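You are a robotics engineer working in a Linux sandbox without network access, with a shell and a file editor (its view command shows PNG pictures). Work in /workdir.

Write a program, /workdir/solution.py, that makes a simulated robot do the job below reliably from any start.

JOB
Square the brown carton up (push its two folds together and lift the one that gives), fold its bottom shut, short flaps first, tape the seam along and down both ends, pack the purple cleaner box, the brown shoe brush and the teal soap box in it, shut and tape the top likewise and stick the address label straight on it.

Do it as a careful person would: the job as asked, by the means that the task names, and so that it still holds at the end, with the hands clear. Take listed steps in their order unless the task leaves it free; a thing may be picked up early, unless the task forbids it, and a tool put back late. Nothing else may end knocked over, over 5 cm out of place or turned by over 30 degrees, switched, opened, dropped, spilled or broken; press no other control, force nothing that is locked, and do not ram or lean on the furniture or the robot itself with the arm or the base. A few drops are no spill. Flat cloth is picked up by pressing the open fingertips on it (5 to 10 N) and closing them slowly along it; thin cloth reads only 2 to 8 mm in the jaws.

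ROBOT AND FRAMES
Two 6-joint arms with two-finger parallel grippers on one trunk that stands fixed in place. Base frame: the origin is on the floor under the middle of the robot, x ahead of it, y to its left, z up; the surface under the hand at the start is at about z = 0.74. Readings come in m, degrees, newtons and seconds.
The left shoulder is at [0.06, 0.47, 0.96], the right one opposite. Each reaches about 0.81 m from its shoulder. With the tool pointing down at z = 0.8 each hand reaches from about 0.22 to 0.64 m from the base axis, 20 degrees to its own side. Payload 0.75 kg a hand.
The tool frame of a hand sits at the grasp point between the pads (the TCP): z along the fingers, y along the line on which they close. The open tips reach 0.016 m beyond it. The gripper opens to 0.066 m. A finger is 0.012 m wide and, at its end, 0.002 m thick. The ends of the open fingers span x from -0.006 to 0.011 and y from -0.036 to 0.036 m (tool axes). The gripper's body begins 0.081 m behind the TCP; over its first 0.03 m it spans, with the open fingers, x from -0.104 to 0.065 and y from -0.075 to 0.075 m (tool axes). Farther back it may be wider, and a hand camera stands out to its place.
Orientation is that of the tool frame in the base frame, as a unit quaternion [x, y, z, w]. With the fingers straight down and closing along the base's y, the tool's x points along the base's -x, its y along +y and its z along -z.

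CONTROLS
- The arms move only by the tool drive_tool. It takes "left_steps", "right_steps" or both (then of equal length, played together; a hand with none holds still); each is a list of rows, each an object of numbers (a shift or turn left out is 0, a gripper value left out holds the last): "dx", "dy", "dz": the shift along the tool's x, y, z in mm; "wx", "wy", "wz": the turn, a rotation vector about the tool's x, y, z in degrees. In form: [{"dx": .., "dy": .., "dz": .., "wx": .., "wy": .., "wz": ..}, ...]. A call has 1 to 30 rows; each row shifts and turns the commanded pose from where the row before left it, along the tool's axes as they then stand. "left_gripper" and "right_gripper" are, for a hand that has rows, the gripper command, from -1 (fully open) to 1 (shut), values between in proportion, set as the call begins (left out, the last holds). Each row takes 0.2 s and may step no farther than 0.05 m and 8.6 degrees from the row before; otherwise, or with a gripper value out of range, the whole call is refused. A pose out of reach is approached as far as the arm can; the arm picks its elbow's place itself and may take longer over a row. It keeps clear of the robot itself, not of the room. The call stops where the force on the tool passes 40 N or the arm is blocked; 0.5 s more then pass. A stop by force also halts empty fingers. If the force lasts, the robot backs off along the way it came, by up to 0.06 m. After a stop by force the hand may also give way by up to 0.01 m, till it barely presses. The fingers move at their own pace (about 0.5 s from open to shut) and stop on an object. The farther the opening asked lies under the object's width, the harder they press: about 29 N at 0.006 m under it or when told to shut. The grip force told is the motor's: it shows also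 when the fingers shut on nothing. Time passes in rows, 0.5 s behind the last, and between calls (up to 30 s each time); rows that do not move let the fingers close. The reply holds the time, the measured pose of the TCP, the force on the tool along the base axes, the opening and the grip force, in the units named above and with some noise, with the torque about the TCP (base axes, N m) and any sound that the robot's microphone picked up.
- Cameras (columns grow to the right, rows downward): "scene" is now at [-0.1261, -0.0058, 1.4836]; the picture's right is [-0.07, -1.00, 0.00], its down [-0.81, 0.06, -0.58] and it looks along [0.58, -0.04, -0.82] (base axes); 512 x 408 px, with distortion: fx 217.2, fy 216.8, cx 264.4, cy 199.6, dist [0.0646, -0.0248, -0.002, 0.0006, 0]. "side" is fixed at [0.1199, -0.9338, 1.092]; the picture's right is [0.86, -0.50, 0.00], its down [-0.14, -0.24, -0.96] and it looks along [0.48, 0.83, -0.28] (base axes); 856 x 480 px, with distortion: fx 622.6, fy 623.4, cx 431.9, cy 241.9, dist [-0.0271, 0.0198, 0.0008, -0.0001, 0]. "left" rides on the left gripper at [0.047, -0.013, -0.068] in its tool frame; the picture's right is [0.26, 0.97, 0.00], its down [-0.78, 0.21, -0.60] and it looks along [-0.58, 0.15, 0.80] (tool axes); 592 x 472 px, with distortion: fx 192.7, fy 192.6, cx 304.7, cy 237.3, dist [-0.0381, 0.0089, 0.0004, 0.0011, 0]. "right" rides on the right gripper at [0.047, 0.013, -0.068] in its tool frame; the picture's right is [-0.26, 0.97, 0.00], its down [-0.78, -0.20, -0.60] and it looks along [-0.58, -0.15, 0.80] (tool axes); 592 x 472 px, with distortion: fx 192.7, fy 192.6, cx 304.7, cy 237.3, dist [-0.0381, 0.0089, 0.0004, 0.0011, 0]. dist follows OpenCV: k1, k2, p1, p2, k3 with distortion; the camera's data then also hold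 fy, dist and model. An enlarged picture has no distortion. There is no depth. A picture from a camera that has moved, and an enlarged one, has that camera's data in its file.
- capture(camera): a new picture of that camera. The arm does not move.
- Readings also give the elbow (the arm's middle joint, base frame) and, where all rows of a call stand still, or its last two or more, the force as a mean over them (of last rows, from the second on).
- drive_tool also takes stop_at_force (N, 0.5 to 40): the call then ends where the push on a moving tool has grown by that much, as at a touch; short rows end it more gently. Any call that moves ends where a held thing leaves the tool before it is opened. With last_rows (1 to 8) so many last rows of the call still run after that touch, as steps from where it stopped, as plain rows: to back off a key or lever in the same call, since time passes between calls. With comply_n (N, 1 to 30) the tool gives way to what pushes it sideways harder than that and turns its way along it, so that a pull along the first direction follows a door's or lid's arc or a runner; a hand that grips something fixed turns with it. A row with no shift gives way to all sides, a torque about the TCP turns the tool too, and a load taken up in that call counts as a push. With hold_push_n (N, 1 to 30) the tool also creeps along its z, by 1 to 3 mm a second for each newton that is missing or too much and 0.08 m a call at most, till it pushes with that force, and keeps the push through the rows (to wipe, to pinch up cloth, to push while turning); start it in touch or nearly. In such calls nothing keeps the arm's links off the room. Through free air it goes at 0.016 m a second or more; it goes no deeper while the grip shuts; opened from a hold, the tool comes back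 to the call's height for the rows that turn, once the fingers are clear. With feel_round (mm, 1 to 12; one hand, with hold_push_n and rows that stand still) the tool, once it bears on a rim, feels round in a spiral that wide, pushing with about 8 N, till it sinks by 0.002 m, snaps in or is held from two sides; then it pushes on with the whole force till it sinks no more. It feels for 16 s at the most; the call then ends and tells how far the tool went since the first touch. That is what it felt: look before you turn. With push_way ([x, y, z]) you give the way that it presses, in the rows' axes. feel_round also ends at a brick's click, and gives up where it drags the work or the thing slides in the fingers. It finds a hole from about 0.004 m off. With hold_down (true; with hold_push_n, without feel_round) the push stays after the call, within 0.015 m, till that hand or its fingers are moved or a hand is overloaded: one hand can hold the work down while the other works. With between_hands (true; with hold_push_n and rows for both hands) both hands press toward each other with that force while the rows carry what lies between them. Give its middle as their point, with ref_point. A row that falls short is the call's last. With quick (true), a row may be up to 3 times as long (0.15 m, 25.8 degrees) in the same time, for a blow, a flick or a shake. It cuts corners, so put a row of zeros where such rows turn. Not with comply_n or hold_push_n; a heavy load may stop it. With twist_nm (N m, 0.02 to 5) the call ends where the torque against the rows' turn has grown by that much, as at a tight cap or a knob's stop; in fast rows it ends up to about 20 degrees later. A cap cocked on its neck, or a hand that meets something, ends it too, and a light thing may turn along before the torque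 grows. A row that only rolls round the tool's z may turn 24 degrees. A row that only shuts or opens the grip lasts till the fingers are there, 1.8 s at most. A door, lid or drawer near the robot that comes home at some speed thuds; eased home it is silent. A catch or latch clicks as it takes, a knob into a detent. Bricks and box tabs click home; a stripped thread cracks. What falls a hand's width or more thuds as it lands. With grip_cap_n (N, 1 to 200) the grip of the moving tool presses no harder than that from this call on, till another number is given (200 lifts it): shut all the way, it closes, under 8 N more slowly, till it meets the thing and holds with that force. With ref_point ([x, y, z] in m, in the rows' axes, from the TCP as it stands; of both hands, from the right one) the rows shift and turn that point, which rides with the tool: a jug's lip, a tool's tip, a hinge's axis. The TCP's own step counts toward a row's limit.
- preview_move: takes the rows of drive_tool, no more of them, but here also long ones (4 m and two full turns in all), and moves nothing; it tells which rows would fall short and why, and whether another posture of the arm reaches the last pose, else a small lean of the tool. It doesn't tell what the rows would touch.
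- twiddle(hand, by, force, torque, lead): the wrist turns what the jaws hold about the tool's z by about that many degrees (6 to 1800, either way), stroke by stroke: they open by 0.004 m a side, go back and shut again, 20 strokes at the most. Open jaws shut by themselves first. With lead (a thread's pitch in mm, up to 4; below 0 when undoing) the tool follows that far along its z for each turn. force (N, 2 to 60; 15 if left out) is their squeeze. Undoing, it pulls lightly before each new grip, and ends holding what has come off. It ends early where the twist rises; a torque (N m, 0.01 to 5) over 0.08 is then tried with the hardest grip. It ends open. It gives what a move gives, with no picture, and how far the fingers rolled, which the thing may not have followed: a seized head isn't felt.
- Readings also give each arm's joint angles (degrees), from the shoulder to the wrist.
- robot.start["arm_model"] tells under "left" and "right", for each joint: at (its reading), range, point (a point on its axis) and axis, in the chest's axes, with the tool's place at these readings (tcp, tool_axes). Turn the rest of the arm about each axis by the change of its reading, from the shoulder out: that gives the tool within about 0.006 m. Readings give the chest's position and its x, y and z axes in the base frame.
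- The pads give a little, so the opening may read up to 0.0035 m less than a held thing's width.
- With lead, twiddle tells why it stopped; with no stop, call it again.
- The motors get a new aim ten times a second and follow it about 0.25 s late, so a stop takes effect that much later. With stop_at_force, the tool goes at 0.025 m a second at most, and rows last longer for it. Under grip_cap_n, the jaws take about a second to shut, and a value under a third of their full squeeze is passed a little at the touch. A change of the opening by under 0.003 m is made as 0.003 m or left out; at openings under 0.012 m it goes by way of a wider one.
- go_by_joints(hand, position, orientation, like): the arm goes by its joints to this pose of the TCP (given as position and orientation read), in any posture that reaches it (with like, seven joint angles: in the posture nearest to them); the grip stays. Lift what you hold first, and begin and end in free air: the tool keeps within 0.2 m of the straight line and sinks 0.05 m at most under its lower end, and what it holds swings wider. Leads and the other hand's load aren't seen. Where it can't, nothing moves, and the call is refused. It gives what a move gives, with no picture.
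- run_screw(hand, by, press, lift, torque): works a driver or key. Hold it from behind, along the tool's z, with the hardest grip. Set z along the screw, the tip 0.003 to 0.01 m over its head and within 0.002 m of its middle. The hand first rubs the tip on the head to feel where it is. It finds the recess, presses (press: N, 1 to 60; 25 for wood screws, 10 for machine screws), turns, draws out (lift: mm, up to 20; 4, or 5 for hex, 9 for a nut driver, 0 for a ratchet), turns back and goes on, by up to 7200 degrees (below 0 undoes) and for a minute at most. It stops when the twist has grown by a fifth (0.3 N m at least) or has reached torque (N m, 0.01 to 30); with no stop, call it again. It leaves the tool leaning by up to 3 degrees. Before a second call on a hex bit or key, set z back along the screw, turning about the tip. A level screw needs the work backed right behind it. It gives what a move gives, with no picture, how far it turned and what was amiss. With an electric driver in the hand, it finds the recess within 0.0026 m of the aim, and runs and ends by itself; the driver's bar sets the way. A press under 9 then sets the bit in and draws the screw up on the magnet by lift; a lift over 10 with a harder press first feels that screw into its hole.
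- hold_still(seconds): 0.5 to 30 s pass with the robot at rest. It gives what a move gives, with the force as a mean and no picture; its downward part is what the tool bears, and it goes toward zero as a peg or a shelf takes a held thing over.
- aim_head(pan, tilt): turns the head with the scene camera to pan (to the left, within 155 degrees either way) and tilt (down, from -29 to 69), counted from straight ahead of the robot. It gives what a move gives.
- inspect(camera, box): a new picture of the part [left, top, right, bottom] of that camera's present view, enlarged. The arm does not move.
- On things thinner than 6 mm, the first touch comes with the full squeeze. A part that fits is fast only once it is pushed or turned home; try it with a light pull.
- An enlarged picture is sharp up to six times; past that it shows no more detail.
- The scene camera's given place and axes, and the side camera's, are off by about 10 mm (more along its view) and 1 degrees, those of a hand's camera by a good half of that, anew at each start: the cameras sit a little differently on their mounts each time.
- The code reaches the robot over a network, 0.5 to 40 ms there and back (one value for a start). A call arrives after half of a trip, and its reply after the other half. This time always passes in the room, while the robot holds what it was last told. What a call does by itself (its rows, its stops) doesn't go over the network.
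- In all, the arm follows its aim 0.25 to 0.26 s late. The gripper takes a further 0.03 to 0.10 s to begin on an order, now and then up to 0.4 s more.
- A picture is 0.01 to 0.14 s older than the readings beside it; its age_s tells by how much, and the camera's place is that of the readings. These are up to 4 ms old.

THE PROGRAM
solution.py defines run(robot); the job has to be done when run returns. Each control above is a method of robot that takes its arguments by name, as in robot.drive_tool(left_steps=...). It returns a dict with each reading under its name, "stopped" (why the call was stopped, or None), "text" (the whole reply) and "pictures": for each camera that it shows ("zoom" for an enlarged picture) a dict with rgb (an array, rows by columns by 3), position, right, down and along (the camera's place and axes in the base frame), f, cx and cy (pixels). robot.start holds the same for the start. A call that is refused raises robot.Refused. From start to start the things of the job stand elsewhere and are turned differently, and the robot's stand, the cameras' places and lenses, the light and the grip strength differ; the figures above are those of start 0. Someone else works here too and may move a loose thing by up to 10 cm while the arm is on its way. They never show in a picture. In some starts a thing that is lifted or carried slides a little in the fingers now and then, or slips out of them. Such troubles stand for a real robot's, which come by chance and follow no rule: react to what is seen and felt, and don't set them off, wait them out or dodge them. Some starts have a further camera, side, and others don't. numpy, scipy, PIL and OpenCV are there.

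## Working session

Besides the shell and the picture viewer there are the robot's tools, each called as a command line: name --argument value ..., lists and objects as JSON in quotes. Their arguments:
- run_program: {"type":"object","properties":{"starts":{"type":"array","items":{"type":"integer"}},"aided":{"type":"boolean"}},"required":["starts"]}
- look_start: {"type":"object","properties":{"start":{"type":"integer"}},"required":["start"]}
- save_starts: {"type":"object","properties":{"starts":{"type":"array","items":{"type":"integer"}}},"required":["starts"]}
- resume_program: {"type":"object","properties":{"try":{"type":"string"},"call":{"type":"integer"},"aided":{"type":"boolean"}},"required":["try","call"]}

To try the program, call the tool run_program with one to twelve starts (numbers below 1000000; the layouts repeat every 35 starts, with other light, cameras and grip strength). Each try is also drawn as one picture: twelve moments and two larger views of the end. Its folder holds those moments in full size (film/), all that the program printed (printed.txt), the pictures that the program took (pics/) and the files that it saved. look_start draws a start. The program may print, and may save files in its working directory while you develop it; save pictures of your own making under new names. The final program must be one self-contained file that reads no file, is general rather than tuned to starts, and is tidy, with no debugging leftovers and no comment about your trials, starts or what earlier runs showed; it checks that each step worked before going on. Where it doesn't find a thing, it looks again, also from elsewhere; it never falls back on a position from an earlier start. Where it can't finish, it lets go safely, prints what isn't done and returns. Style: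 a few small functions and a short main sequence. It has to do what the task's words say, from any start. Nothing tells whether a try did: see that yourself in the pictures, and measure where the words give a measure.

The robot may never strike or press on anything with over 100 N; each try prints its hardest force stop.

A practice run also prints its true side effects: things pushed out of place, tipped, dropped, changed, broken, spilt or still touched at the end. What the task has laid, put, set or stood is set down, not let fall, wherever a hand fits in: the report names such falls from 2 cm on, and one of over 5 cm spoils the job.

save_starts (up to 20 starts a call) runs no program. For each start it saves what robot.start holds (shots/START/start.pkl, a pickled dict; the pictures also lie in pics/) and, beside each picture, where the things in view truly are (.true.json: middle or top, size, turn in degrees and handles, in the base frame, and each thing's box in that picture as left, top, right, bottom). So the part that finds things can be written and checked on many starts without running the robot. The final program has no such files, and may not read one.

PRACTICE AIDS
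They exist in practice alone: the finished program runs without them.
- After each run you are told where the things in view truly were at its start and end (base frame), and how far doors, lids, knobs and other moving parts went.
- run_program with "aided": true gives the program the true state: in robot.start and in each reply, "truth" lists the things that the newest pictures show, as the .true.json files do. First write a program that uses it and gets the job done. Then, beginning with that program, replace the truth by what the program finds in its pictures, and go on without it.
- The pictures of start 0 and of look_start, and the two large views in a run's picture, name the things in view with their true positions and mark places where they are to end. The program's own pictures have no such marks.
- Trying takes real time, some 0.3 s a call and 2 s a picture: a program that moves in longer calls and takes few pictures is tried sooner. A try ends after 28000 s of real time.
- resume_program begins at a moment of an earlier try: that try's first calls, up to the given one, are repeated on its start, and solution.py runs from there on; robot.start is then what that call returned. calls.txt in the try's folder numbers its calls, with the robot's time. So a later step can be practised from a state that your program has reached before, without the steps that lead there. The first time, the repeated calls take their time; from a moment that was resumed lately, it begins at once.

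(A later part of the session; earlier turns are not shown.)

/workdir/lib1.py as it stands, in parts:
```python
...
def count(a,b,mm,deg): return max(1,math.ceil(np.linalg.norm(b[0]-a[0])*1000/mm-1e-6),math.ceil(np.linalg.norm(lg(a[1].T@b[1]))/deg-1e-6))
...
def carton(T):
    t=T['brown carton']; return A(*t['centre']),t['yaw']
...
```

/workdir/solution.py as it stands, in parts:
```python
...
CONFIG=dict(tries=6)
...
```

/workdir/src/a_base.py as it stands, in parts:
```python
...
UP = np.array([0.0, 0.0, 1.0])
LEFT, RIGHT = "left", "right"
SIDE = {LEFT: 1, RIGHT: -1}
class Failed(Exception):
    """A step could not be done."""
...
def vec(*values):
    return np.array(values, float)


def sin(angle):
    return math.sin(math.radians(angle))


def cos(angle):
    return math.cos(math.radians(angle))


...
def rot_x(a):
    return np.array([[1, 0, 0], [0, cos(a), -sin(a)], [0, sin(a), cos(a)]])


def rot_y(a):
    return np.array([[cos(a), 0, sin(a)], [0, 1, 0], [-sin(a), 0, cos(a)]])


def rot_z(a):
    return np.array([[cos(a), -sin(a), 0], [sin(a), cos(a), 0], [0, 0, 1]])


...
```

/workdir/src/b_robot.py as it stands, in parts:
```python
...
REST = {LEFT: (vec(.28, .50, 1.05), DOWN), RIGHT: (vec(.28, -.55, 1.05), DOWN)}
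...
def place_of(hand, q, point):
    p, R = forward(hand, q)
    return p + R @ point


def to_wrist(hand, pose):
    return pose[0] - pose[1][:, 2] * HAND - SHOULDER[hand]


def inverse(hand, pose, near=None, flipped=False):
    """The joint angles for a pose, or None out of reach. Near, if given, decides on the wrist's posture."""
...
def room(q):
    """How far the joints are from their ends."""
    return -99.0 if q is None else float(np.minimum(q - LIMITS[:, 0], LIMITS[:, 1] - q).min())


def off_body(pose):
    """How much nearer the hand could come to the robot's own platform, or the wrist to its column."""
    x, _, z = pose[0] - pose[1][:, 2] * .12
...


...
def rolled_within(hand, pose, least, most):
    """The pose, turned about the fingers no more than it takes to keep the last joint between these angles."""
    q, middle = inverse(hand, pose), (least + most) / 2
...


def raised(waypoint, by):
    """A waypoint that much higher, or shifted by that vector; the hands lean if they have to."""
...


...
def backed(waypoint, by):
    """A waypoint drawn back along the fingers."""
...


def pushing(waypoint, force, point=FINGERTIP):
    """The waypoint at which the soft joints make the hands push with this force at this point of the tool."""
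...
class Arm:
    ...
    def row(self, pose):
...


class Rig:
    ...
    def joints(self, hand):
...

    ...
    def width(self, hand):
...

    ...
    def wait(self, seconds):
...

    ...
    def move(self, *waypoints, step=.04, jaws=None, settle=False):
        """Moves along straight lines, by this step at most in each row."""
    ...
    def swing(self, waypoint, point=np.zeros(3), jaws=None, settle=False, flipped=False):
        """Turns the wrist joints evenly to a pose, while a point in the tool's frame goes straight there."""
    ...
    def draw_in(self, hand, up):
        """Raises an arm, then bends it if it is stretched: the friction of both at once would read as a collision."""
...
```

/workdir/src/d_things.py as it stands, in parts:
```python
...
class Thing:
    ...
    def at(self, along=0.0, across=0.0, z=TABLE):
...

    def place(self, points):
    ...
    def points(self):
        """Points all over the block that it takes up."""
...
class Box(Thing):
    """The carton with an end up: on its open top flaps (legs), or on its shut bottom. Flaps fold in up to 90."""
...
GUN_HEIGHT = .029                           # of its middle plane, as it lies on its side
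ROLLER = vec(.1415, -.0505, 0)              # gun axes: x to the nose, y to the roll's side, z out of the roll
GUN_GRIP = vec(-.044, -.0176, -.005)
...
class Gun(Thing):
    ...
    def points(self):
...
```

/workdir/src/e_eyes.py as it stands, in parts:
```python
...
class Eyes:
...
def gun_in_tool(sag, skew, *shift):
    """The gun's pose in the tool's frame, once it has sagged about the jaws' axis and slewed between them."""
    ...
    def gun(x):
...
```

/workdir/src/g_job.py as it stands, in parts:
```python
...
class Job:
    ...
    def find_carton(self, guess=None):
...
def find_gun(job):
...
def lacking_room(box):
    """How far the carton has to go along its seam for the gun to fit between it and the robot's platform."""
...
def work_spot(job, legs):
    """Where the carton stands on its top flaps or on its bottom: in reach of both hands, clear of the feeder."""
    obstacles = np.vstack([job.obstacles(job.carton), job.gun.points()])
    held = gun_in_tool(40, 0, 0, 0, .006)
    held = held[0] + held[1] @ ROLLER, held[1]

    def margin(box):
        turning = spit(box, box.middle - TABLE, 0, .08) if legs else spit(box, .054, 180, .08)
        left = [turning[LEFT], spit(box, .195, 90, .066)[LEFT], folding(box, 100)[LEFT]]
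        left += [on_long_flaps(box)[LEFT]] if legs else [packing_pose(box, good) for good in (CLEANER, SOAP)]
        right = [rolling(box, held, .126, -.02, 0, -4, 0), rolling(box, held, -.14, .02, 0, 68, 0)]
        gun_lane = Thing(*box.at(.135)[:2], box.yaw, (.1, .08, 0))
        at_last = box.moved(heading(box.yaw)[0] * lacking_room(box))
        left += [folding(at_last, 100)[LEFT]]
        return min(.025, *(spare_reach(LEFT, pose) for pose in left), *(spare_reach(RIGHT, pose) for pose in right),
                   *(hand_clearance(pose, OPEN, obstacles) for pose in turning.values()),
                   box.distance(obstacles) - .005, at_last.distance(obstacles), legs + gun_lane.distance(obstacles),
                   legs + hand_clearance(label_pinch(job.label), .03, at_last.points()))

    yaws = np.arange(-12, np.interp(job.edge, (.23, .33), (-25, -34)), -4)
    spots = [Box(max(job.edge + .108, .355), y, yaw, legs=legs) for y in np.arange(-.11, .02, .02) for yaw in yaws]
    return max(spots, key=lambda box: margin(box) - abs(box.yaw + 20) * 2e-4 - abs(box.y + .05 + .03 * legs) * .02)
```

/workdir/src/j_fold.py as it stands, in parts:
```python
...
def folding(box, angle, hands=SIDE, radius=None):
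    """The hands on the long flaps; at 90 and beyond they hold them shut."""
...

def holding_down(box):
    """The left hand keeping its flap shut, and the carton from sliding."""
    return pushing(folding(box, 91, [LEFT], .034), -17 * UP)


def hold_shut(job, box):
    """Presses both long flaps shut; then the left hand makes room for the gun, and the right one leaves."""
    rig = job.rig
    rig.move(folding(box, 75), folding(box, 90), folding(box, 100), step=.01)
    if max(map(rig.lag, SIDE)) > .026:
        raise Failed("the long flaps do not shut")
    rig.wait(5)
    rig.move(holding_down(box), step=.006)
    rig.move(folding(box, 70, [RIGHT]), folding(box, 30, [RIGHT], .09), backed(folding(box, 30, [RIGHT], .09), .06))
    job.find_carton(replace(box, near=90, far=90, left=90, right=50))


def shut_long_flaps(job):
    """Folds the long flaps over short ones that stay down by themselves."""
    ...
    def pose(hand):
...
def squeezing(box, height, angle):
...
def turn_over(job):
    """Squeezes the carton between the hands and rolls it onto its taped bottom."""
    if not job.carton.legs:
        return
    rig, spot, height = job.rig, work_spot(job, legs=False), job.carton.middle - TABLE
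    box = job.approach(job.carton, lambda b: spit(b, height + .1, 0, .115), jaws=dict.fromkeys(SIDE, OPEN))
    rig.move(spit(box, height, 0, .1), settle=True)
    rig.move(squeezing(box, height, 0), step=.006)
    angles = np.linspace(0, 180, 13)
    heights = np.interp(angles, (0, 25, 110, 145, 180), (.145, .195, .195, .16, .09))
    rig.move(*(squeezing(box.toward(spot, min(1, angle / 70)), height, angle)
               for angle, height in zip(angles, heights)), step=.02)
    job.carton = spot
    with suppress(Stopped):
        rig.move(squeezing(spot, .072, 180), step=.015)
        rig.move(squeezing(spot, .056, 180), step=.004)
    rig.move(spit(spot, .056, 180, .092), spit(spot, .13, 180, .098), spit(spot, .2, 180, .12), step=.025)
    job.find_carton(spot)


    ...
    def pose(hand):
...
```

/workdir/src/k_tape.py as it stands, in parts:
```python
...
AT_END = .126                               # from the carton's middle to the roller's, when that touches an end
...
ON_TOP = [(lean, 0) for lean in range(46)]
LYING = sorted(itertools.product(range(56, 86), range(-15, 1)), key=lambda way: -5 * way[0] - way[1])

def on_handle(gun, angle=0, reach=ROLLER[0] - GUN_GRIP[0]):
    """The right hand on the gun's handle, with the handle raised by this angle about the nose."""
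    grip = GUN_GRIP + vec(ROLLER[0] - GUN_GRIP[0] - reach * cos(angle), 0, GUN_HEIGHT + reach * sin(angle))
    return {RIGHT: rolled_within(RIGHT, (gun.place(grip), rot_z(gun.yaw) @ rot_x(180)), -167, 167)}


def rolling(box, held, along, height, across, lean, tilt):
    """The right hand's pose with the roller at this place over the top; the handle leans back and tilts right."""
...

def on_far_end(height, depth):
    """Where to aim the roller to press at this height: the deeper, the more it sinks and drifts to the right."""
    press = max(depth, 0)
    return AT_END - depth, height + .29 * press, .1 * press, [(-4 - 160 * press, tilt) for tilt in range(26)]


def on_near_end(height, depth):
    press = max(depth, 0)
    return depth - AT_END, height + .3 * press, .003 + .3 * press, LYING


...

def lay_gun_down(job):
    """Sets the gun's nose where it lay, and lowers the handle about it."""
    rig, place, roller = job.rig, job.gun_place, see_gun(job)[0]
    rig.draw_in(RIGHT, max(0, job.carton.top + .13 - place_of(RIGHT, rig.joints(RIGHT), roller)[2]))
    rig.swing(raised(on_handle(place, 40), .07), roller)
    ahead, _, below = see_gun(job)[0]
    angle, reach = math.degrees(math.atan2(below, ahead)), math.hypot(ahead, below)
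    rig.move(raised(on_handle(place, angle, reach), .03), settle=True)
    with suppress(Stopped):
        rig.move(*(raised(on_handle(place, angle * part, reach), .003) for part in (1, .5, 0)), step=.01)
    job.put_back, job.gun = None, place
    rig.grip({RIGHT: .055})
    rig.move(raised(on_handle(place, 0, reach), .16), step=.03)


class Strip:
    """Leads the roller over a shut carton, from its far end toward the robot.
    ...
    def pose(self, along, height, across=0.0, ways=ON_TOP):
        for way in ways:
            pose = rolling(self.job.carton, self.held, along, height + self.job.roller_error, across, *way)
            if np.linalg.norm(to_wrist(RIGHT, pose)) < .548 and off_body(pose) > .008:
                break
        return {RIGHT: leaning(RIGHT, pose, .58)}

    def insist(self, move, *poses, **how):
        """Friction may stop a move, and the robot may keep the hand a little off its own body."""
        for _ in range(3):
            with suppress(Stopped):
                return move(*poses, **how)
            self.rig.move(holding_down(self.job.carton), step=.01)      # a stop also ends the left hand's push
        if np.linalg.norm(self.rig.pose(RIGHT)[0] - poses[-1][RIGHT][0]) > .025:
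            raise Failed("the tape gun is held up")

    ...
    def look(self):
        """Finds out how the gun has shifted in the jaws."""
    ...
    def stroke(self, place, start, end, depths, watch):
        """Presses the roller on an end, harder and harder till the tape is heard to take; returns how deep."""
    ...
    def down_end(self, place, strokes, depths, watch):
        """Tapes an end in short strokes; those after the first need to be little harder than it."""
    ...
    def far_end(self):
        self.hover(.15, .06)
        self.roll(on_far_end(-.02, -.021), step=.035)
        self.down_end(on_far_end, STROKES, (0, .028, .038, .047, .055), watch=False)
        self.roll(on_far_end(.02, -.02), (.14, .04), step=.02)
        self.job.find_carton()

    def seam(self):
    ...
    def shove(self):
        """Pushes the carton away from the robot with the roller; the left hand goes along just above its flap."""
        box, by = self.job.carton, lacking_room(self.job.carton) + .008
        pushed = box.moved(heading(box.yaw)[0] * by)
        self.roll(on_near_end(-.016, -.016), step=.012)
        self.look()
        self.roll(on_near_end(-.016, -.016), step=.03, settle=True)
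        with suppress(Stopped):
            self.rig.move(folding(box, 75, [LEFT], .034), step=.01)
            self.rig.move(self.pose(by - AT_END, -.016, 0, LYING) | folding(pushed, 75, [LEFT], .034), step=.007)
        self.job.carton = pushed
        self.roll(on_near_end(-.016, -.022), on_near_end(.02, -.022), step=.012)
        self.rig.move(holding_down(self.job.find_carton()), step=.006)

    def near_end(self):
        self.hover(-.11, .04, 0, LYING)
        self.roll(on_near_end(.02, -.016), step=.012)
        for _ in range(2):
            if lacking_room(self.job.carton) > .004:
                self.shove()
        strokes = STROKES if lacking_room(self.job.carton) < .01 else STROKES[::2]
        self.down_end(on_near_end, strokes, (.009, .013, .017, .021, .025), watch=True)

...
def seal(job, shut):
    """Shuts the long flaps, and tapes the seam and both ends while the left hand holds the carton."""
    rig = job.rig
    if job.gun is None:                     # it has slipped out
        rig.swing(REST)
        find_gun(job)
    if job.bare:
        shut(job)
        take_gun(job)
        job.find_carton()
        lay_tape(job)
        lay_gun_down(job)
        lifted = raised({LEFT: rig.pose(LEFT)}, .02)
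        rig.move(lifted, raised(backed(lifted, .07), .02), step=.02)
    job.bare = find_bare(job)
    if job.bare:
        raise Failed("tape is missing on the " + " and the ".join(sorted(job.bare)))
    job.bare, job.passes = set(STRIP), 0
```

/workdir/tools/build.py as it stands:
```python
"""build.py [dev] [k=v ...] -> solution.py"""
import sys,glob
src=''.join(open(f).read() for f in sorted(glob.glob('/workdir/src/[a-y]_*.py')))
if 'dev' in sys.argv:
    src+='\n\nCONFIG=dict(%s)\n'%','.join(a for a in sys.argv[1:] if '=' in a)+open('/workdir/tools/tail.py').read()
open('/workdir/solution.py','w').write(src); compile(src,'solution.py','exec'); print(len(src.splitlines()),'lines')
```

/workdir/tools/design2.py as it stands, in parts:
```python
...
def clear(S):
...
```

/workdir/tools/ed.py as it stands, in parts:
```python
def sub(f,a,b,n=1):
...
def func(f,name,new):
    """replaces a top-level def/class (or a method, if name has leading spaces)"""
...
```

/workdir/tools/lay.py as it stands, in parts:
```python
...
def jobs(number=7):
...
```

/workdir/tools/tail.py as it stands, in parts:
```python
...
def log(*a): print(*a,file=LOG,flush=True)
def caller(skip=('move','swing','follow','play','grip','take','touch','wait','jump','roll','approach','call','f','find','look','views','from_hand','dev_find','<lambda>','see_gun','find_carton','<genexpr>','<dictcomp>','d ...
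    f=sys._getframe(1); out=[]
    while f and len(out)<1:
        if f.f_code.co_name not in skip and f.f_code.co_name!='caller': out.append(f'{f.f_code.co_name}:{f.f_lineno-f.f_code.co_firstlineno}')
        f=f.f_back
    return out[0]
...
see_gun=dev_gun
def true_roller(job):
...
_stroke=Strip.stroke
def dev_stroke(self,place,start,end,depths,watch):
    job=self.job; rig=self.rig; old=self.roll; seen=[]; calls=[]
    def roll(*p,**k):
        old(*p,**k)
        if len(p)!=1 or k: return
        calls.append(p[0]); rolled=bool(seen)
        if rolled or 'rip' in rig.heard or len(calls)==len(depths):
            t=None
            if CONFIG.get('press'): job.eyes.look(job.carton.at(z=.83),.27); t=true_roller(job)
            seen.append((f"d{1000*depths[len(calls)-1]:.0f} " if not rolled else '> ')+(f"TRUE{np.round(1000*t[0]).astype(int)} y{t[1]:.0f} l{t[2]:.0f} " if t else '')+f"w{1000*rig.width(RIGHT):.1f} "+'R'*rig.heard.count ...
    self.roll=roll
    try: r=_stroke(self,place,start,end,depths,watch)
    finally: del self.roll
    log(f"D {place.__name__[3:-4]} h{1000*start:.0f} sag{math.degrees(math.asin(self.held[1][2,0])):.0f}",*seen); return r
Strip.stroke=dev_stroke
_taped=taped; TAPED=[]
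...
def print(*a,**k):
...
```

View /workdir/view/m1.png

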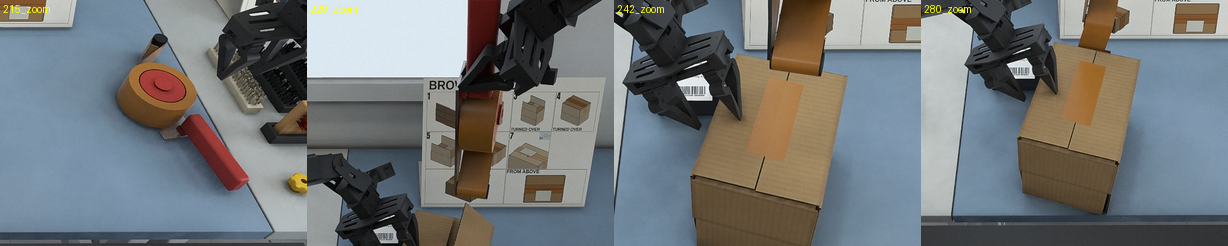

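```bash
cd /workdir/tools; cat > /tmp/t16.py <<'E'
import glob,re,numpy as np
# per near stroke: across / height of the roller as seen at each failed press, lateral lag at the press that took
ok=[];bad=[]
for d in sorted(glob.glob('/workdir/runs/100_*')):
    buf=[]; ph='B'; yaw=-15
    for line in open(d+'/log.txt'):
        if line.startswith('== 13'): ph='T'
        if m:=re.search(r'carton \(\S+ \S+ (-?\d+)\)',line): yaw=int(m[1])
        if m:=re.search(r'line pic\d+ \[.*?\] -?\d+ > \[(.*?)\] (-?\d+)',line): buf.append(('l',[int(k) for k in m[1].split()]))
        elif m:=re.search(r'near_end:7 .*R\[(.*?)\]',line):
            g=[int(k) for k in m[1].split()]; a=np.radians(yaw); buf.append(('m',[round(g[0]*np.cos(a)+g[1]*np.sin(a)),round(-g[0]*np.sin(a)+g[1]*np.cos(a)),g[2]]))
        elif re.search(r'near_end:[12]|shove|far_end',line): buf=[]
        if line.startswith('D near'):
            ls=[v for k,v in buf if k=='l' and v[0]>-136]; ms=[v for k,v in buf if k=='m' and v[0]<-4]; R=' R' in line; w=line.split()
            (ok if R else bad).append(f"{d[-4:]}{ph}{w[2]} {w[3]} {w[4]} seen"+','.join(f"{v[1]}" for v in ls)+(f" z{ls[0][2]}..{ls[-1][2]} x{ls[0][0]}..{ls[-1][0]}" if ls else '')+' lag'+','.join(str(v[1]) for v in ms[:5])); buf=[]
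print('FAILED'); print('\n'.join(bad[::2])); print('TOOK LATE'); print('\n'.join([o for o in ok if ' d9 ' not in o and ' d13 ' not in o])); print([o.split('lag')[1].split(',')[0] for o in ok if ' d9 ' in o])
E
python /tmp/t16.py;  python v.py ../runs/100_start2049 zoom "[87,90,92,98]" 4 0.6
```

```text
FAILED
2039Bh-44 sag43 d17 seen10,10,12 z-49..-50 x-126..-123 lag-1,-2,-2,-4
2039Th-16 sag41 d25 seen12,10,14,16,19 z-14..-17 x-118..-119 lag1,0,-1,0
2040Bh-16 sag34 d25 seen10,10,13,13,10 z-4..9 x-122..-106 lag1,1,2
2044Th-44 sag38 d25 seen10,8,4,-1,28 z-33..-43 x-121..-123 lag2,2,1,2,3
2044Th-16 sag30 d25 seen-12,29,-7,19,1 z-12..-6 x-125..-116 lag2,0,1,0,1
2046Bh-31 sag15 d25 seen1,11,14,16,24 z-26..-25 x-122..-118 lag1,0,0,0,0
2046Bh-16 sag15 d21 seen9,13,16,14 z-10..-11 x-118..-117 lag2,1,0,0
2046Bh-44 sag35 d17 seen4,-3,12 z-40..-49 x-131..-127 lag0,1,-1
2046Bh-16 sag28 d25 seen9,12,14,10,16 z-18..-13 x-117..-115 lag-1,-1,0,-1
2046Bh-44 sag11 d25 seen1,3,11,12,8 z-40..-45 x-126..-122 lag0,0,0,-1,0
2046Bh-16 sag8 d25 seen6,8,10,11,12 z-17..-15 x-120..-115 lag-1,-2,-1,-1
2046Bh-44 sag2 d17 seen7,2,-5 z-41..-48 x-131..-131 lag1,0,-1,-2
2049Bh-31 sag16 d25 seen8,10,12,21,14 z-22..-20 x-120..-118 lag-1,-1,-2,-2,-2
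2049Bh-44 sag17 d25 seen10,7,12,17,16 z-34..-33 x-118..-118 lag0,0,0,-1,-1
2049Bh-16 sag15 d25 seen10,8,10,13,15 z-9..-6 x-118..-116 lag-1,0,-1,-2
2049Bh-16 sag18 d25 seen10,8,19,15,22 z-8..-6 x-121..-121 lag1,1,1,1,1
2059Bh-44 sag21 d25 seen8,12,14,9,7 z-34..-36 x-117..-117 lag1,1,1,0
2059Bh-16 sag15 d25 seen6,5,2,17,3 z-8..-2 x-117..-100 lag
2059Bh-44 sag28 d25 seen4,10,11,12,13 z-31..-31 x-115..-115 lag0,-1,1,1,2
2059Bh-16 sag28 d25 seen6,5,9,15,10 z-7..-3 x-119..-100 lag
2059Bh-16 sag37 d25 seen6,8,10,11,18 z1..1 x-116..-102 lag
2060Bh-16 sag15 d25 seen7,9,11,9,8 z-11..-24 x-119..-126 lag-1,-2,-2,-1,-2
2064Th-16 sag40 d25 seen12,-1,20,8,13 z-18..-22 x-120..-117 lag2,2,1,0,-1
TOOK LATE
2039Th-31 sag46 d25 seen5,8,12,3,14 z-35..-34 x-135..-115 lag1,2,1
2039Th-44 sag45 d21 seen17,5,5 z-42..-42 x-119..-117 lag-2,-1,0,0
2040Th-31 sag29 d17 seen9,12 z-17..-21 x-115..-120 lag2,2
2044Th-31 sag48 d17 seen5,13 z-23..-30 x-122..-122 lag0,-1,-1
2046Bh-31 sag26 d17 seen8,3 z-32..-34 x-123..-123 lag0,1,1,1
2049Th-31 sag2 d25 seen-1,8,3,17 z-30..-29 x-120..-119 lag0,-1,1,1
2049Th-31 sag11 d21 seen2,5,12 z-20..-31 x-116..-125 lag-1,0,-1,0
2060Bh-44 sag22 d17 seen9,10,10 z-37..-34 x-127..-123 lag-1,-1,-1,-2
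2060Th-44 sag44 d21 seen6,6,9 z-40..-40 x-123..-124 lag-1,-1,-1,-1,0
2064Th-31 sag44 d17 seen7,15 z-31..-29 x-117..-119 lag0,0
['-2', '-3', '-2', '2', '1', '0', '-2', '-1', '0', '-1', '-1', '', '-1', '-1', '1', '1', '0', '0', '-2', '1', '0', '1', '1', '2', '-1', '-2', '1', '1', '-2', '0', '0', '0', '0', '-1', '1', '1', '4', '4', '-1', '1', '-2', '1', '0', '', '']
4 ../runs/100_start2049
```

View /workdir/view/m1.png

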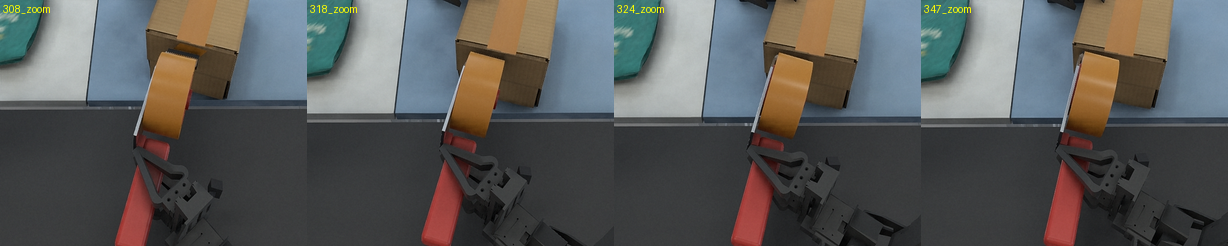

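```bash
cd /workdir/tools
f=../runs/100_start2052/log.txt; grep -n "^!!\|shove:\(9\|12\)\|find pic.*\(shove\|far_end\)\|^D near" $f | sed -n '4,30p' | cut -c1-150; n=$(grep -n "seal_top: the right arm does not" $f | head -1 | cut -d: -f1); sed -n "$((n-5)),$((n))p" $f | cut -c1-150; echo; sed -n '880,884p' ../runs/100_start2049/log.txt | cut -c1-150;  echo; sed -n '765,768p' ../runs/100_start2046/log.txt | cut -c1-150; echo; sed -n '1035,1049p' ../runs/100_start2059/log.txt | cut -c1-150
```

```text
277:D near h-16 sag-1 d9 w21.9 R > w21.9 R
292:     find pic72 far_end_taped:1 carton (0.365 -0.090 -21) 0.2s
355:!! pack: the jaws did not close on the thing
501:     find pic109 far_end:5 carton (0.362 -0.063 -18) 0.2s
533: 534  777.9 shove:9              d13 L[1 1 0] w66 F25 R[-9  2  0] w22 F20 
535:     find pic118 shove:12 carton (0.413 -0.082 -18) 0.2s
536: 537  782.3 shove:12             d11 L[ 17 -16  43] w66 F38 
544: 545  790.0 shove:9              d6  L[ 2  1 -1] w66 F25 R[-10   4   5] w22 F20 
546:     find pic120 shove:12 carton (0.415 -0.087 -14) 0.2s
547: 548  794.5 shove:12             d11 L[ 17 -10  43] w66 F27 
552:!! seal_top: the right arm does not reach
578:!! seal_top: stopped in row 7 (right hand): the force on the tool passed its limit at 43 N (t
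593:!! seal_top: stopped in row 7 (right hand): the force on the tool passed its limit at 45 N (t
608:!! seal_top: stopped in row 7 (right hand): the force on the tool passed its limit at 41 N (t
655: 652  945.0 shove:9              d7  L[1 2 0] w66 F25 R[-10   3   7] w22 F20 heard: rip 
657:     find pic137 shove:12 carton (0.411 -0.085 -11) 0.2s
658: 655  949.6 shove:12             d11 L[21 -7 42] w66 F20 
666: 663  957.9 shove:9              d7  L[ 2  3 -1] w66 F23 R[-11   3  -2] w22 F20 heard: rip 
668:     find pic139 shove:12 carton (0.420 -0.102 -4) 0.1s
669: 666  962.3 shove:12             d11 L[25 -1 43] w66 F23 
670:!! seal_top: the right arm does not reach
725: 721 1045.1 shove:9              d7  L[ 0  1 -2] w66 F20 R[-10   1  -4] w22 F15 heard: rip 
727:     find pic149 shove:12 carton (0.422 -0.096 2) 0.2s
728: 724 1049.8 shove:12             d11 L[24 -9 40] w66 F33 
736: 732 1057.3 shove:9              d6  L[ 0  3 -2] w66 F21 R[-11   1  -2] w22 F16 
738:     find pic151 shove:12 carton (0.425 -0.098 3) 0.2s
739: 735 1061.8 shove:12             d11 L[22 -9 40] w66 F30 
 548  794.5 shove:12             d11 L[ 17 -10  43] w66 F27 
 549  795.9 near_end:7           d4  R[-1  3  3] w22 F18 
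     gun cap37 sag-5 skew1 roller[ 0.186  0.035 -0.021] 
     line pic121 [-144    1  -26] -8 > [-144    4  -27] -6 None
 552  797.3 near_end:7           d2  R[0 1 2] w22 F11 
!! seal_top: the right arm does not reach

     line pic195 [-123   -1  -41] -11 > [-122    7  -43] -5 None
 870 1150.4 near_end:7           d2  R[-14   4   0] w23 F15 
     gun cap107 sag-9 skew7 roller[ 0.181  0.056 -0.03 ] 
     line pic196 [-125   -2  -43] -13 > [-124    4  -45] -7 None
!! seal_top: the right arm does not reach

 760  907.8 near_end:7           d3  R[-9  0  2] w22 F18 
     gun cap109 sag-5 skew2 roller[ 0.188  0.039 -0.022] 
     line pic178 [-129   -8  -49] -5 > [-129   -7  -49] -4 None
!! seal_bottom: the right arm does not reach

1018 1286.6 tear_off:2           d7  R[ 2 -2 -1] w22 F12 heard: snap 
     gun cap114 sag50 skew1 roller[0.148 0.041 0.125] 
1020 1291.4 tear_off:4           d17 R[ 2 -4 -2] w22 F11 
     gun cap115 sag53 skew1 roller[0.139 0.042 0.132] 
1022 1293.0 lay_gun_down:3       d3  R[ 4 -2 -3] w22 F13 
1023 1298.3 lay_gun_down:4       d30 R[40 40 95] w0 F7 heard: thud stopped in row 22 (right hand): the held thing left the tool
!! seal_top: stopped in row 22 (right hand): the held thing left the tool; the commanded pose
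1024 1299.4 tried:3              d3  L[0 0 0] w66 F12 R[0 0 0] w0 F6 
1025 1300.8 tried:3              d4  L[ 3 -1 18] w66 F27 R[-3 -2  9] w0 F7 
1026 1302.5 tried:3              d6  L[-1  3 17] w66 F6 R[ 0 -3 10] w0 F6 
1027 1304.5 tried:3              g0  L[-187  255    3] w66 F12 
1028 1305.9 tried:3              g0  R[-219  118  -60] w0 F10 
     GUN pic219 None -
1031 1308.2 seal:4               d8  L[-1  0 -2] w66 F11 R[-1  1 -2] w0 F9 
     FIND FAILED pic222 Gun(x=0.5406488435733605, y=-0.7335633180531217, yaw=-63.0, size=(0, 0, 0), colours=(4, 5), name='tape gun') | -
```

```bash
cd /workdir/tools
grep -n "find pic.*carton" ../runs/100_start2049/log.txt | sed -n '/^\(7[2-9][0-9]\|[89][0-9][0-9]\):/p' | cut -c1-80; sed -n '575,578p' ../runs/100_start2052/log.txt | cut -c1-110; grep -n "find pic.*carton" ../runs/100_start2059/log.txt | tail -4 | cut -c1-80
```

```text
722:     find pic161 crease_top:8 carton (0.364 -0.065 -18) near68 far70 left-45
724:     find pic162 shut_top:2 carton (0.364 -0.066 -18) near68 far70 left-47 r
728:     find pic163 shut_top:7 carton (0.365 -0.066 -18) near68 far70 left-48 r
743:     find pic164 hold_shut:9 carton (0.362 -0.061 -17) right52 0.2s
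754:     find pic166 seal:9 carton (0.361 -0.059 -17) right54 0.2s
772:     find pic171 tack_down:3 carton (0.364 -0.058 -18) 0.2s
810:     find pic176 far_end:5 carton (0.362 -0.057 -18) 0.2s
843:     find pic185 shove:12 carton (0.421 -0.074 -21) 0.1s
900:     find pic197 shut_top:2 carton (0.417 -0.068 -22) 0.2s
903:     find pic198 shut_long_flaps:4 carton (0.417 -0.068 -22) 0.1s
912:     find pic199 hold_shut:9 carton (0.417 -0.066 -22) 0.2s
920:     find pic201 seal:9 carton (0.418 -0.066 -22) 0.2s
923:     find pic203 tack_down:3 carton (0.418 -0.066 -22) 0.2s
987:     find pic213 far_end_taped:1 carton (0.418 -0.065 -23) 0.2s
 575  835.9 shut_long_flaps:5    d1  L[-1  1 -3] w66 F9 
 576  838.2 shut_long_flaps:6    d9  L[0 0 2] w66 F21 R[ 1  1 -1] w66 F12 
 577  840.5 hold_shut:3          d7  L[ 1 -5 18] w66 F9 R[ 3  2 16] w66 F4 stopped in row 7 (right hand):  at 
!! seal_top: stopped in row 7 (right hand): the force on the tool passed its limit at 43 N (t
888:     find pic189 seal:9 carton (0.379 -0.064 -17) right56 0.1s
907:     find pic194 tack_down:3 carton (0.381 -0.064 -17) 0.1s
947:     find pic199 far_end:5 carton (0.380 -0.064 -17) 0.2s
979:     find pic208 shove:12 carton (0.424 -0.080 -22) 0.2s
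```

```bash
cd /workdir/tools; python v.py ../runs/100_start2049 zoom "[195,204,216,218]" 4 0.62; sed -n '884,899p' ../runs/100_start2049/log.txt | cut -c1-100
```

```text
4 ../runs/100_start2049
!! seal_top: the right arm does not reach
     gun cap108 sag-9 skew6 roller[ 0.183  0.054 -0.029] 
 874 1154.5 lay_gun_down:3       d13 R[ 0  2 -1] w24 F12 heard: snap 
 875 1161.1 lay_gun_down:4       d30 R[ 5 36 84] w22 F14 
 876 1165.4 lay_gun_down:4       d19 R[-2  2 -2] w22 F16 
     gun cap109 sag42 skew-1 roller[0.149 0.029 0.116] 
 878 1167.0 lay_gun_down:7       d3  R[ 0  2 -1] w22 F2 
 879 1167.8 lay_gun_down:7       d1  R[ 0  0 -2] w22 F12 
 880 1171.9 lay_gun_down:9       d18 R[3 0 2] w22 F5 
 881 1173.3 lay_gun_down:11      d3  R[3 0 2] w55 F5 
 882 1175.2 lay_gun_down:12      d7  R[-1 -1  3] w55 F9 
 883 1176.6 tried:3              d3  L[ 11 -13  40] w66 F22 R[ 0 -1  6] w66 F7 
 884 1178.1 tried:3              d5  L[ 3 -1  5] w66 F18 R[-1  1  4] w66 F8 
 885 1179.9 tried:3              d6  L[1 2 2] w66 F7 R[-2  0  4] w66 F8 
 886 1181.9 tried:3              g0  L[-184  254    2] w66 F11 
 887 1184.2 tried:3              g0  R[-118  234    4] w66 F12 
```

View /workdir/view/m1.png

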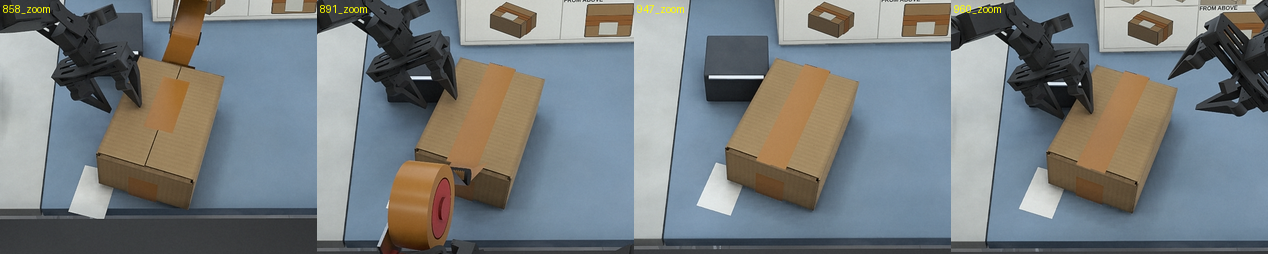

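```bash
cd /workdir/tools; grep -n "find pic.*carton" ../runs/100_start2049/log.txt | sed -n '/^\(6[0-4][0-9]\|5[3-9][0-9]\):/p' | cut -c1-80;  grep -n "find pic.*carton" ../runs/100_start2059/log.txt | sed -n '/^\(6[89][0-9]\|7[012][0-9]\):/p' | cut -c1-80; python v.py ../runs/100_start2049 zoom "[152,162,163,164]" 4 0.62
```

```text
543:     find pic131 shut_long_flaps:4 carton (0.388 -0.062 -9) 0.2s
552:     find pic132 hold_shut:9 carton (0.390 -0.057 -9) 0.2s
560:     find pic134 seal:9 carton (0.390 -0.056 -9) 0.2s
563:     find pic136 tack_down:3 carton (0.390 -0.056 -9) 0.2s
615:     find pic141 far_end_taped:1 carton (0.388 -0.055 -10) 0.2s
627:     find pic144 turn_over:5 carton (0.388 -0.055 -10) 0.2s
636:     find pic145 turn_over:17 carton (0.362 -0.071 -17) near2 far1 left2 rig
640:     find pic146 open_top:3 carton (0.361 -0.071 -18) near2 far1 left2 right
648:     find pic147 open_top:9 carton (0.362 -0.070 -19) near2 far1 left-48 rig
695:     find pic155 far_end_taped:1 carton (0.412 -0.075 1) 0.2s
708:     find pic158 turn_over:5 carton (0.410 -0.075 1) 0.2s
718:     find pic159 turn_over:17 carton (0.380 -0.068 -18) near0 far2 left2 rig
722:     find pic160 open_top:3 carton (0.380 -0.068 -18) near0 far2 left2 right
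4 ../runs/100_start2049
```

View /workdir/view/m1.png

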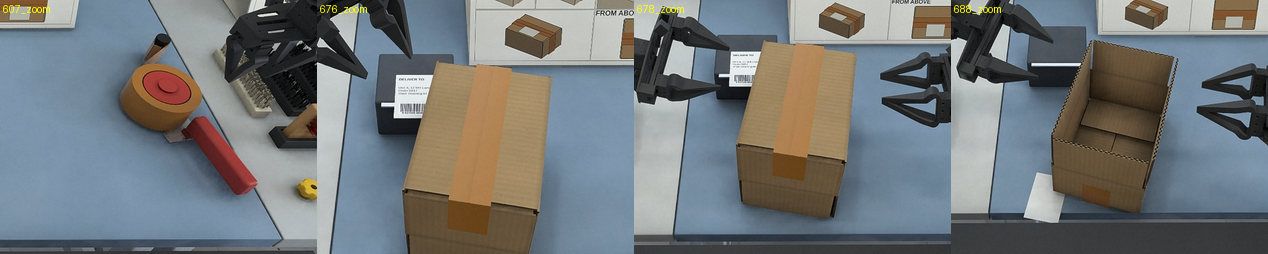

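```bash
cd /workdir/tools
grep -H "right hand): the held thing left" ../runs/{08[5-9],09*,100}_*/log.txt 2>/dev/null | grep -v '!!' | awk '{print $1,$2,$3,$4,$5}' | cut -c9-90; ls -d ../runs/{08[5-9],09*,100}_* | wc -l
```

```text
086_start20/log.txt: 499 711.4 lay_gun_down:6 d30
086_start29/log.txt: 449 667.6 take_gun:8 d11
100_start2039/log.txt: 635 852.1 lay_gun_down:4 d30
100_start2059/log.txt:1023 1298.3 lay_gun_down:4 d30 R[40
77
```

```bash
cd /workdir/tools; python - <<'E'
from ed import *
func('k_','on_far_end','''def on_far_end(height, depth, aside=0.0):
    """Where to aim the roller to press at this height: the deeper, the more it sinks and drifts to the right."""
    press = max(depth, 0)
    return AT_END - depth, height + .29 * press, aside + .1 * press, [(-4 - 160 * press, tilt) for tilt in range(26)]
''')
func('k_','on_near_end','''def on_near_end(height, depth, aside=0.0):
    return depth - AT_END, height, aside + .002, LYING
''')
func('k_','    stroke','''    def stroke(self, place, start, end, aside, depths):
        """Presses the roller on an end, harder and harder till the tape is heard to take; returns how deep."""
        self.roll(place(start, -.016, aside), step=.012)
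        self.look()
        self.roll(place(start, -.016, aside), step=.03, settle=True)
        self.rig.heard.clear()
        for depth in depths:
            self.roll(place(start, depth, aside))
            if "rip" in self.rig.heard:
                break
        self.roll(place(end, depth, aside))
        self.roll(place(end, 0, aside), place(end, -.016, aside), step=.012)
        return depth if "rip" in self.rig.heard else None
''')
func('k_','    down_end','''    def down_end(self, place, strokes, depths):
        """Tapes an end in short strokes; those after the first need to be little harder than it."""
        enough = depths[-1]
        for start, end in strokes:
            depth = self.stroke(place, start, end, 0, [depth for depth in depths if depth <= enough])
            for aside, part in ((-.005, -.7), (.005, 0)):
                if depth is None:
                    self.job.find_carton()
                    depth = self.stroke(place, start, start + part * (end - start), aside, depths)
            enough = depths[-1] if depth is None else max(depth + .011, depths[2])
''')
sub('k_',', .047, .055), watch=False)',', .047, .055))')
sub('k_','(.009, .013, .017, .021, .025), watch=True)','(.009, .013, .017, .021))')
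sub('k_','''            if np.linalg.norm(to_wrist(RIGHT, pose)) < .548 and off_body(pose) > .008:''','''            if np.linalg.norm(to_wrist(RIGHT, pose)) < .548 and off_body(pose) > .008 and room(inverse(RIGHT, pose)) > 8:''')
sub('k_','''            self.rig.move(holding_down(self.job.carton), step=.01)      # a stop also ends the left hand's push''','''            hold_down(self.job)             # a stop also ends the left hand's push''')
sub('k_','''        self.rig.move(holding_down(self.job.find_carton()), step=.006)''','''        self.job.find_carton()
        hold_down(self.job)''')
sub('k_','lacking_room(self.job.carton) + .008','lacking_room(self.job.carton) + .011')
sub('k_','lacking_room(self.job.carton) > .004','lacking_room(self.job.carton) > .008')
sub('k_','lacking_room(self.job.carton) < .01 else','lacking_room(self.job.carton) < .012 else')
sub('k_','''    if job.gun is None:                     # it has slipped out
        rig.swing(REST)
        find_gun(job)
    if job.bare:
''','''    if job.bare:
        if job.gun is None:                 # it has slipped out
            rig.swing(REST)
            find_gun(job)
''')
sub('g_','job.gun.points()])','(job.gun or job.gun_place).points()])')
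func('j_','holding_down','''def hold_down(job):
    """The left hand keeps its flap shut, and the carton from sliding. The joints' friction may stop it on the way."""
    box = job.carton
    for _ in range(3):
        with suppress(Stopped):
            return job.rig.move(pushing(folding(box, 91, [LEFT], .034), -UP * (17 if box.legs else 13)), step=.006)
    raise Failed("the left hand is held up")
''')
func('j_','hold_shut','''def hold_shut(job, box):
    """Presses both long flaps shut; then the left hand makes room for the gun, and the right one leaves."""
    rig, job.carton = job.rig, box
    rig.move(folding(box, 75), folding(box, 90), step=.01)
    with suppress(Stopped):
        rig.move(folding(box, 100), step=.01)
    if max(np.linalg.norm(rig.pose(hand)[0] - folding(box, 100)[hand][0]) for hand in SIDE) > .026:
        raise Failed("the long flaps do not shut")
    rig.wait(5)
    hold_down(job)
    rig.move(folding(box, 70, [RIGHT]), folding(box, 30, [RIGHT], .09), backed(folding(box, 30, [RIGHT], .09), .06))
    job.find_carton(replace(box, near=90, far=90, left=90, right=50))
''')
sub('j_','''    rig.move(squeezing(box, height, 0), step=.006)
''','''    rig.move(squeezing(box, height, 0), step=.006)
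    box = work_spot(job, legs=True)         # it may have crept up to the label
    rig.move(squeezing(box, height + .012, 0), step=.012)
''')
t=open('tail.py').read()
a=t.index('def dev_stroke('); b=t.index('Strip.stroke=dev_stroke')
t=t[:a]+'''def dev_stroke(self,place,start,end,aside,depths):
    job=self.job; rig=self.rig; old=self.roll; seen=[]; calls=[]
    def roll(*p,**k):
        old(*p,**k)
        if len(p)!=1 or k: return
        calls.append(p[0]); rolled=any(s.startswith('d') for s in seen); done='rip' in rig.heard or len(calls)==len(depths)
        if rolled or done or (len(calls)==1 and CONFIG.get('press') and place is on_near_end):
            t=None
            if CONFIG.get('press') and place is on_near_end: job.eyes.look(job.carton.at(z=.83),.27); t=true_roller(job)
            seen.append(('> ' if rolled else f"d{1000*depths[len(calls)-1]:.0f} " if done else '1st ')+(f"TRUE{np.round(1000*t[0]).astype(int).tolist()} y{t[1]:.0f} l{t[2]:.0f} " if t else '')+'R'*rig.heard.count('rip'))
    self.roll=roll
    try: r=_stroke(self,place,start,end,aside,depths)
    finally: del self.roll
    log(f"D {place.__name__[3:-4]} h{1000*start:.0f} sag{math.degrees(math.asin(self.held[1][2,0])):.0f} a{1000*aside:.0f} e{1000*job.roller_error:.0f} w{1000*rig.width(RIGHT):.0f}",*seen); return r
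'''+t[b:]
open('tail.py','w').write(t)
E
grep -n holding_down ../src/*.py tail.py; python lint.py; python build.py dev; cat > /tmp/t17.py <<'E'
from dev import *
for box in (Box(.36,-.085,-16),Box(.385,-.05,-5),Box(.36,-.065,-18,legs=False),Box(.42,-.085,-15,legs=False),Box(.44,-.01,-20,legs=False)):
  print(box.x,box.legs)
  for sag,skew in ((-10,6),(0,0),(15,0),(50,0)):
    h=gun_in_tool(sag,skew,0,0,.006); h=h[0]+h[1]@ROLLER,h[1]; row=[]
    for name,(al,ht,ac,ways) in dict(top=(.06,0,0,ON_TOP),top2=(-.097,0,0,ON_TOP),far=on_far_end(-.05,.03),n0=on_near_end(.02,-.016),n=on_near_end(-.05,.01)).items():
        ok=[(w,room(inverse(RIGHT,p))) for w in ways for p in [rolling(box,h,al,ht,ac,*w)] if np.linalg.norm(to_wrist(RIGHT,p))<.548 and off_body(p)>.008]
        good=[w for w,r in ok if r>8]
        row.append(f"{name}:"+('none' if not ok else '=' if good and good[0]==ok[0][0] else f"{ok[0][0]}r{ok[0][1]:.0f}>{good[0] if good else None}"))
    print('  ',sag,*row)
E
PYTHONPATH=.:$PYTHONPATH python /tmp/t17.py
```

```text
long k_tape.py 82 121
unused ['run']
undefined []
2219 lines
0.36 True
   -10 top:= top2:= far:= n0:= n:(85, -10)r3>None
   0 top:= top2:= far:= n0:= n:=
   15 top:= top2:= far:= n0:= n:=
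   50 top:= top2:= far:= n0:= n:=
0.385 True
   -10 top:= top2:= far:= n0:(85, 0)r6>(85, -8) n:=
   0 top:= top2:= far:= n0:(85, 0)r4>(85, -15) n:(85, -10)r-2>(56, -15)
   15 top:= top2:= far:= n0:= n:=
   50 top:= top2:= far:= n0:= n:=
0.36 False
   -10 top:= top2:(0, 0)r1>(16, 0) far:= n0:= n:(58, -15)r-2>None
   0 top:= top2:= far:= n0:= n:=
   15 top:= top2:= far:= n0:= n:=
   50 top:= top2:= far:= n0:= n:=
0.42 False
   -10 top:= top2:= far:= n0:(85, -12)r-2>(58, -15) n:=
   0 top:= top2:= far:= n0:= n:(62, -15)r-1>None
   15 top:= top2:= far:= n0:= n:=
   50 top:= top2:= far:= n0:= n:=
0.44 False
   -10 top:= top2:(0, 0)r6>(21, 0) far:= n0:(85, -12)r-1>None n:(59, -15)r3>None
   0 top:= top2:= far:= n0:= n:=
   15 top:= top2:= far:= n0:= n:=
   50 top:= top2:= far:= n0:= n:=
```

```bash
cd /workdir/tools; cat > /tmp/t18.py <<'E'
from dev import *
for box in (Box(.36,-.085,-16),Box(.42,-.085,-15,legs=False)):
  for sag in (-10,0,15,40):
    h=gun_in_tool(sag,2,0,0,.006); h=h[0]+h[1]@ROLLER,h[1]; row=[]
    for al,ht,ac,ways in ((-.097,0,0,ON_TOP),on_near_end(.02,-.016),on_near_end(-.05,.01)):
        ok=[(w,p) for w in ways for p in [rolling(box,h,al,ht,ac,*w)] if np.linalg.norm(to_wrist(RIGHT,p))<.548 and off_body(p)>.008]
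        w,p=ok[0]; row.append(f"{w} {np.round(inverse(RIGHT,p)).astype(int).tolist()}")
    print(box.legs,sag,*row)
E
PYTHONPATH=.:$PYTHONPATH python /tmp/t18.py
```

```text
True -10 (0, 0) [49, 0, 132, 150, 57, -160] (85, 0) [96, 14, 137, -166, 62, 86] (85, -11) [91, 21, 136, -172, 57, 92]
True 0 (0, 0) [49, -5, 130, 140, 42, -150] (85, 0) [103, 15, 134, -147, 63, 77] (85, -10) [98, 22, 134, -152, 58, 82]
True 15 (0, 0) [50, -10, 123, 106, 24, -116] (85, 0) [111, 19, 126, -122, 68, 64] (85, -10) [106, 25, 127, -125, 62, 67]
True 40 (0, 0) [53, -7, 104, 25, 37, -35] (85, 0) [116, 28, 106, -94, 83, 47] (85, -11) [112, 33, 108, -92, 75, 46]
False -10 (0, 0) [40, 18, 126, 143, 71, -161] (85, -13) [83, 21, 134, 177, 53, 96] (57, -15) [70, 23, 131, 164, 55, 130]
False 0 (0, 0) [40, 12, 126, 137, 56, -154] (85, -12) [90, 22, 134, -162, 54, 85] (62, -15) [78, 22, 131, -176, 48, 114]
False 15 (0, 0) [41, 5, 122, 117, 37, -135] (85, -12) [99, 24, 128, -132, 57, 69] (66, -15) [88, 22, 127, -141, 44, 88]
False 40 (0, 0) [45, 4, 106, 44, 31, -61] (85, -14) [107, 32, 111, -96, 70, 45] (69, -15) [98, 29, 112, -93, 56, 51]
```

```bash
cd /workdir/tools; grep "gun cap" ../runs/100_start2052/log.txt | head -12 | awk '{printf "%s ",$3}'; echo; python - <<'E'
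from ed import *
sub('k_',' and room(inverse(RIGHT, pose)) > 8:',':')
func('k_','on_handle','''def on_handle(gun, angle=0, reach=ROLLER[0] - GUN_GRIP[0], sag=25):
    """The right hand on the gun's handle, raised by this angle about the nose; it leans to meet it at this sag."""
    grip = GUN_GRIP + vec(ROLLER[0] - GUN_GRIP[0] - reach * cos(angle), 0, GUN_HEIGHT + reach * sin(angle))
    R = rot_z(gun.yaw) @ rot_x(180) @ rot_y(max(0, sag - angle))
    return {RIGHT: rolled_within(RIGHT, (gun.place(grip), R), -167, 167)}
''')
func('k_','lay_gun_down','''def lay_gun_down(job):
    """Sets the gun's nose where it lay, and lowers the handle about it."""
    rig, place, roller = job.rig, job.gun_place, see_gun(job)[0]
    rig.draw_in(RIGHT, max(0, job.carton.top + .13 - place_of(RIGHT, rig.joints(RIGHT), roller)[2]))
    rig.swing(raised(on_handle(place, 40), .07), roller)
    ahead, _, below = see_gun(job)[0]
    angle, reach = math.degrees(math.atan2(below, ahead)), math.hypot(ahead, below)
    way_down = [on_handle(place, angle * part, reach, min(angle, 25)) for part in (1, .5, 0)]
    rig.move(raised(way_down[0], .03), settle=True)
    with suppress(Stopped):
        rig.move(*(raised(waypoint, .003) for waypoint in way_down), step=.01)
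    job.put_back, job.gun = None, place
    rig.grip({RIGHT: .055})
    rig.move(raised(way_down[-1], .16), step=.03)
''')
E
cat > /tmp/t19.py <<'E'
from lay import *
r=[]
for L,job in jobs().items():
    g=job.gun_place; ps=[raised(on_handle(g),h)[RIGHT] for h in (0,.04,.15)]+[on_handle(g,a)[RIGHT] for a in (15,30,45)]
    qs=[inverse(RIGHT,p) for p in ps]; r.append((min(room(q) for q in qs),min(q[4] for q in qs),min(off_body(p) for p in ps),max(np.linalg.norm(to_wrist(RIGHT,p)) for p in ps),g.x,g.y,g.yaw))
r=np.array(r); print(r.min(0).round(3),r.max(0).round(3))
E
python lint.py; python build.py dev press=1 to=7 tries=2; PYTHONPATH=.:$PYTHONPATH python /tmp/t19.py; grep -n "'to'" tail.py | cut -c1-160
```

```text
sag1 sag0 sag-8 sag-2 sag-1 sag0 sag-7 sag-6 sag-9 sag-5 sag-5 sag-4 
unused ['run']
undefined []
2221 lines
[-4.685  2.905  0.07   0.4    0.42  -0.63  -7.5  ] [30.949 24.75   0.24   0.552  0.577 -0.37  23.438]
146:        if number>CONFIG.get('to',99): raise GaveUp
```

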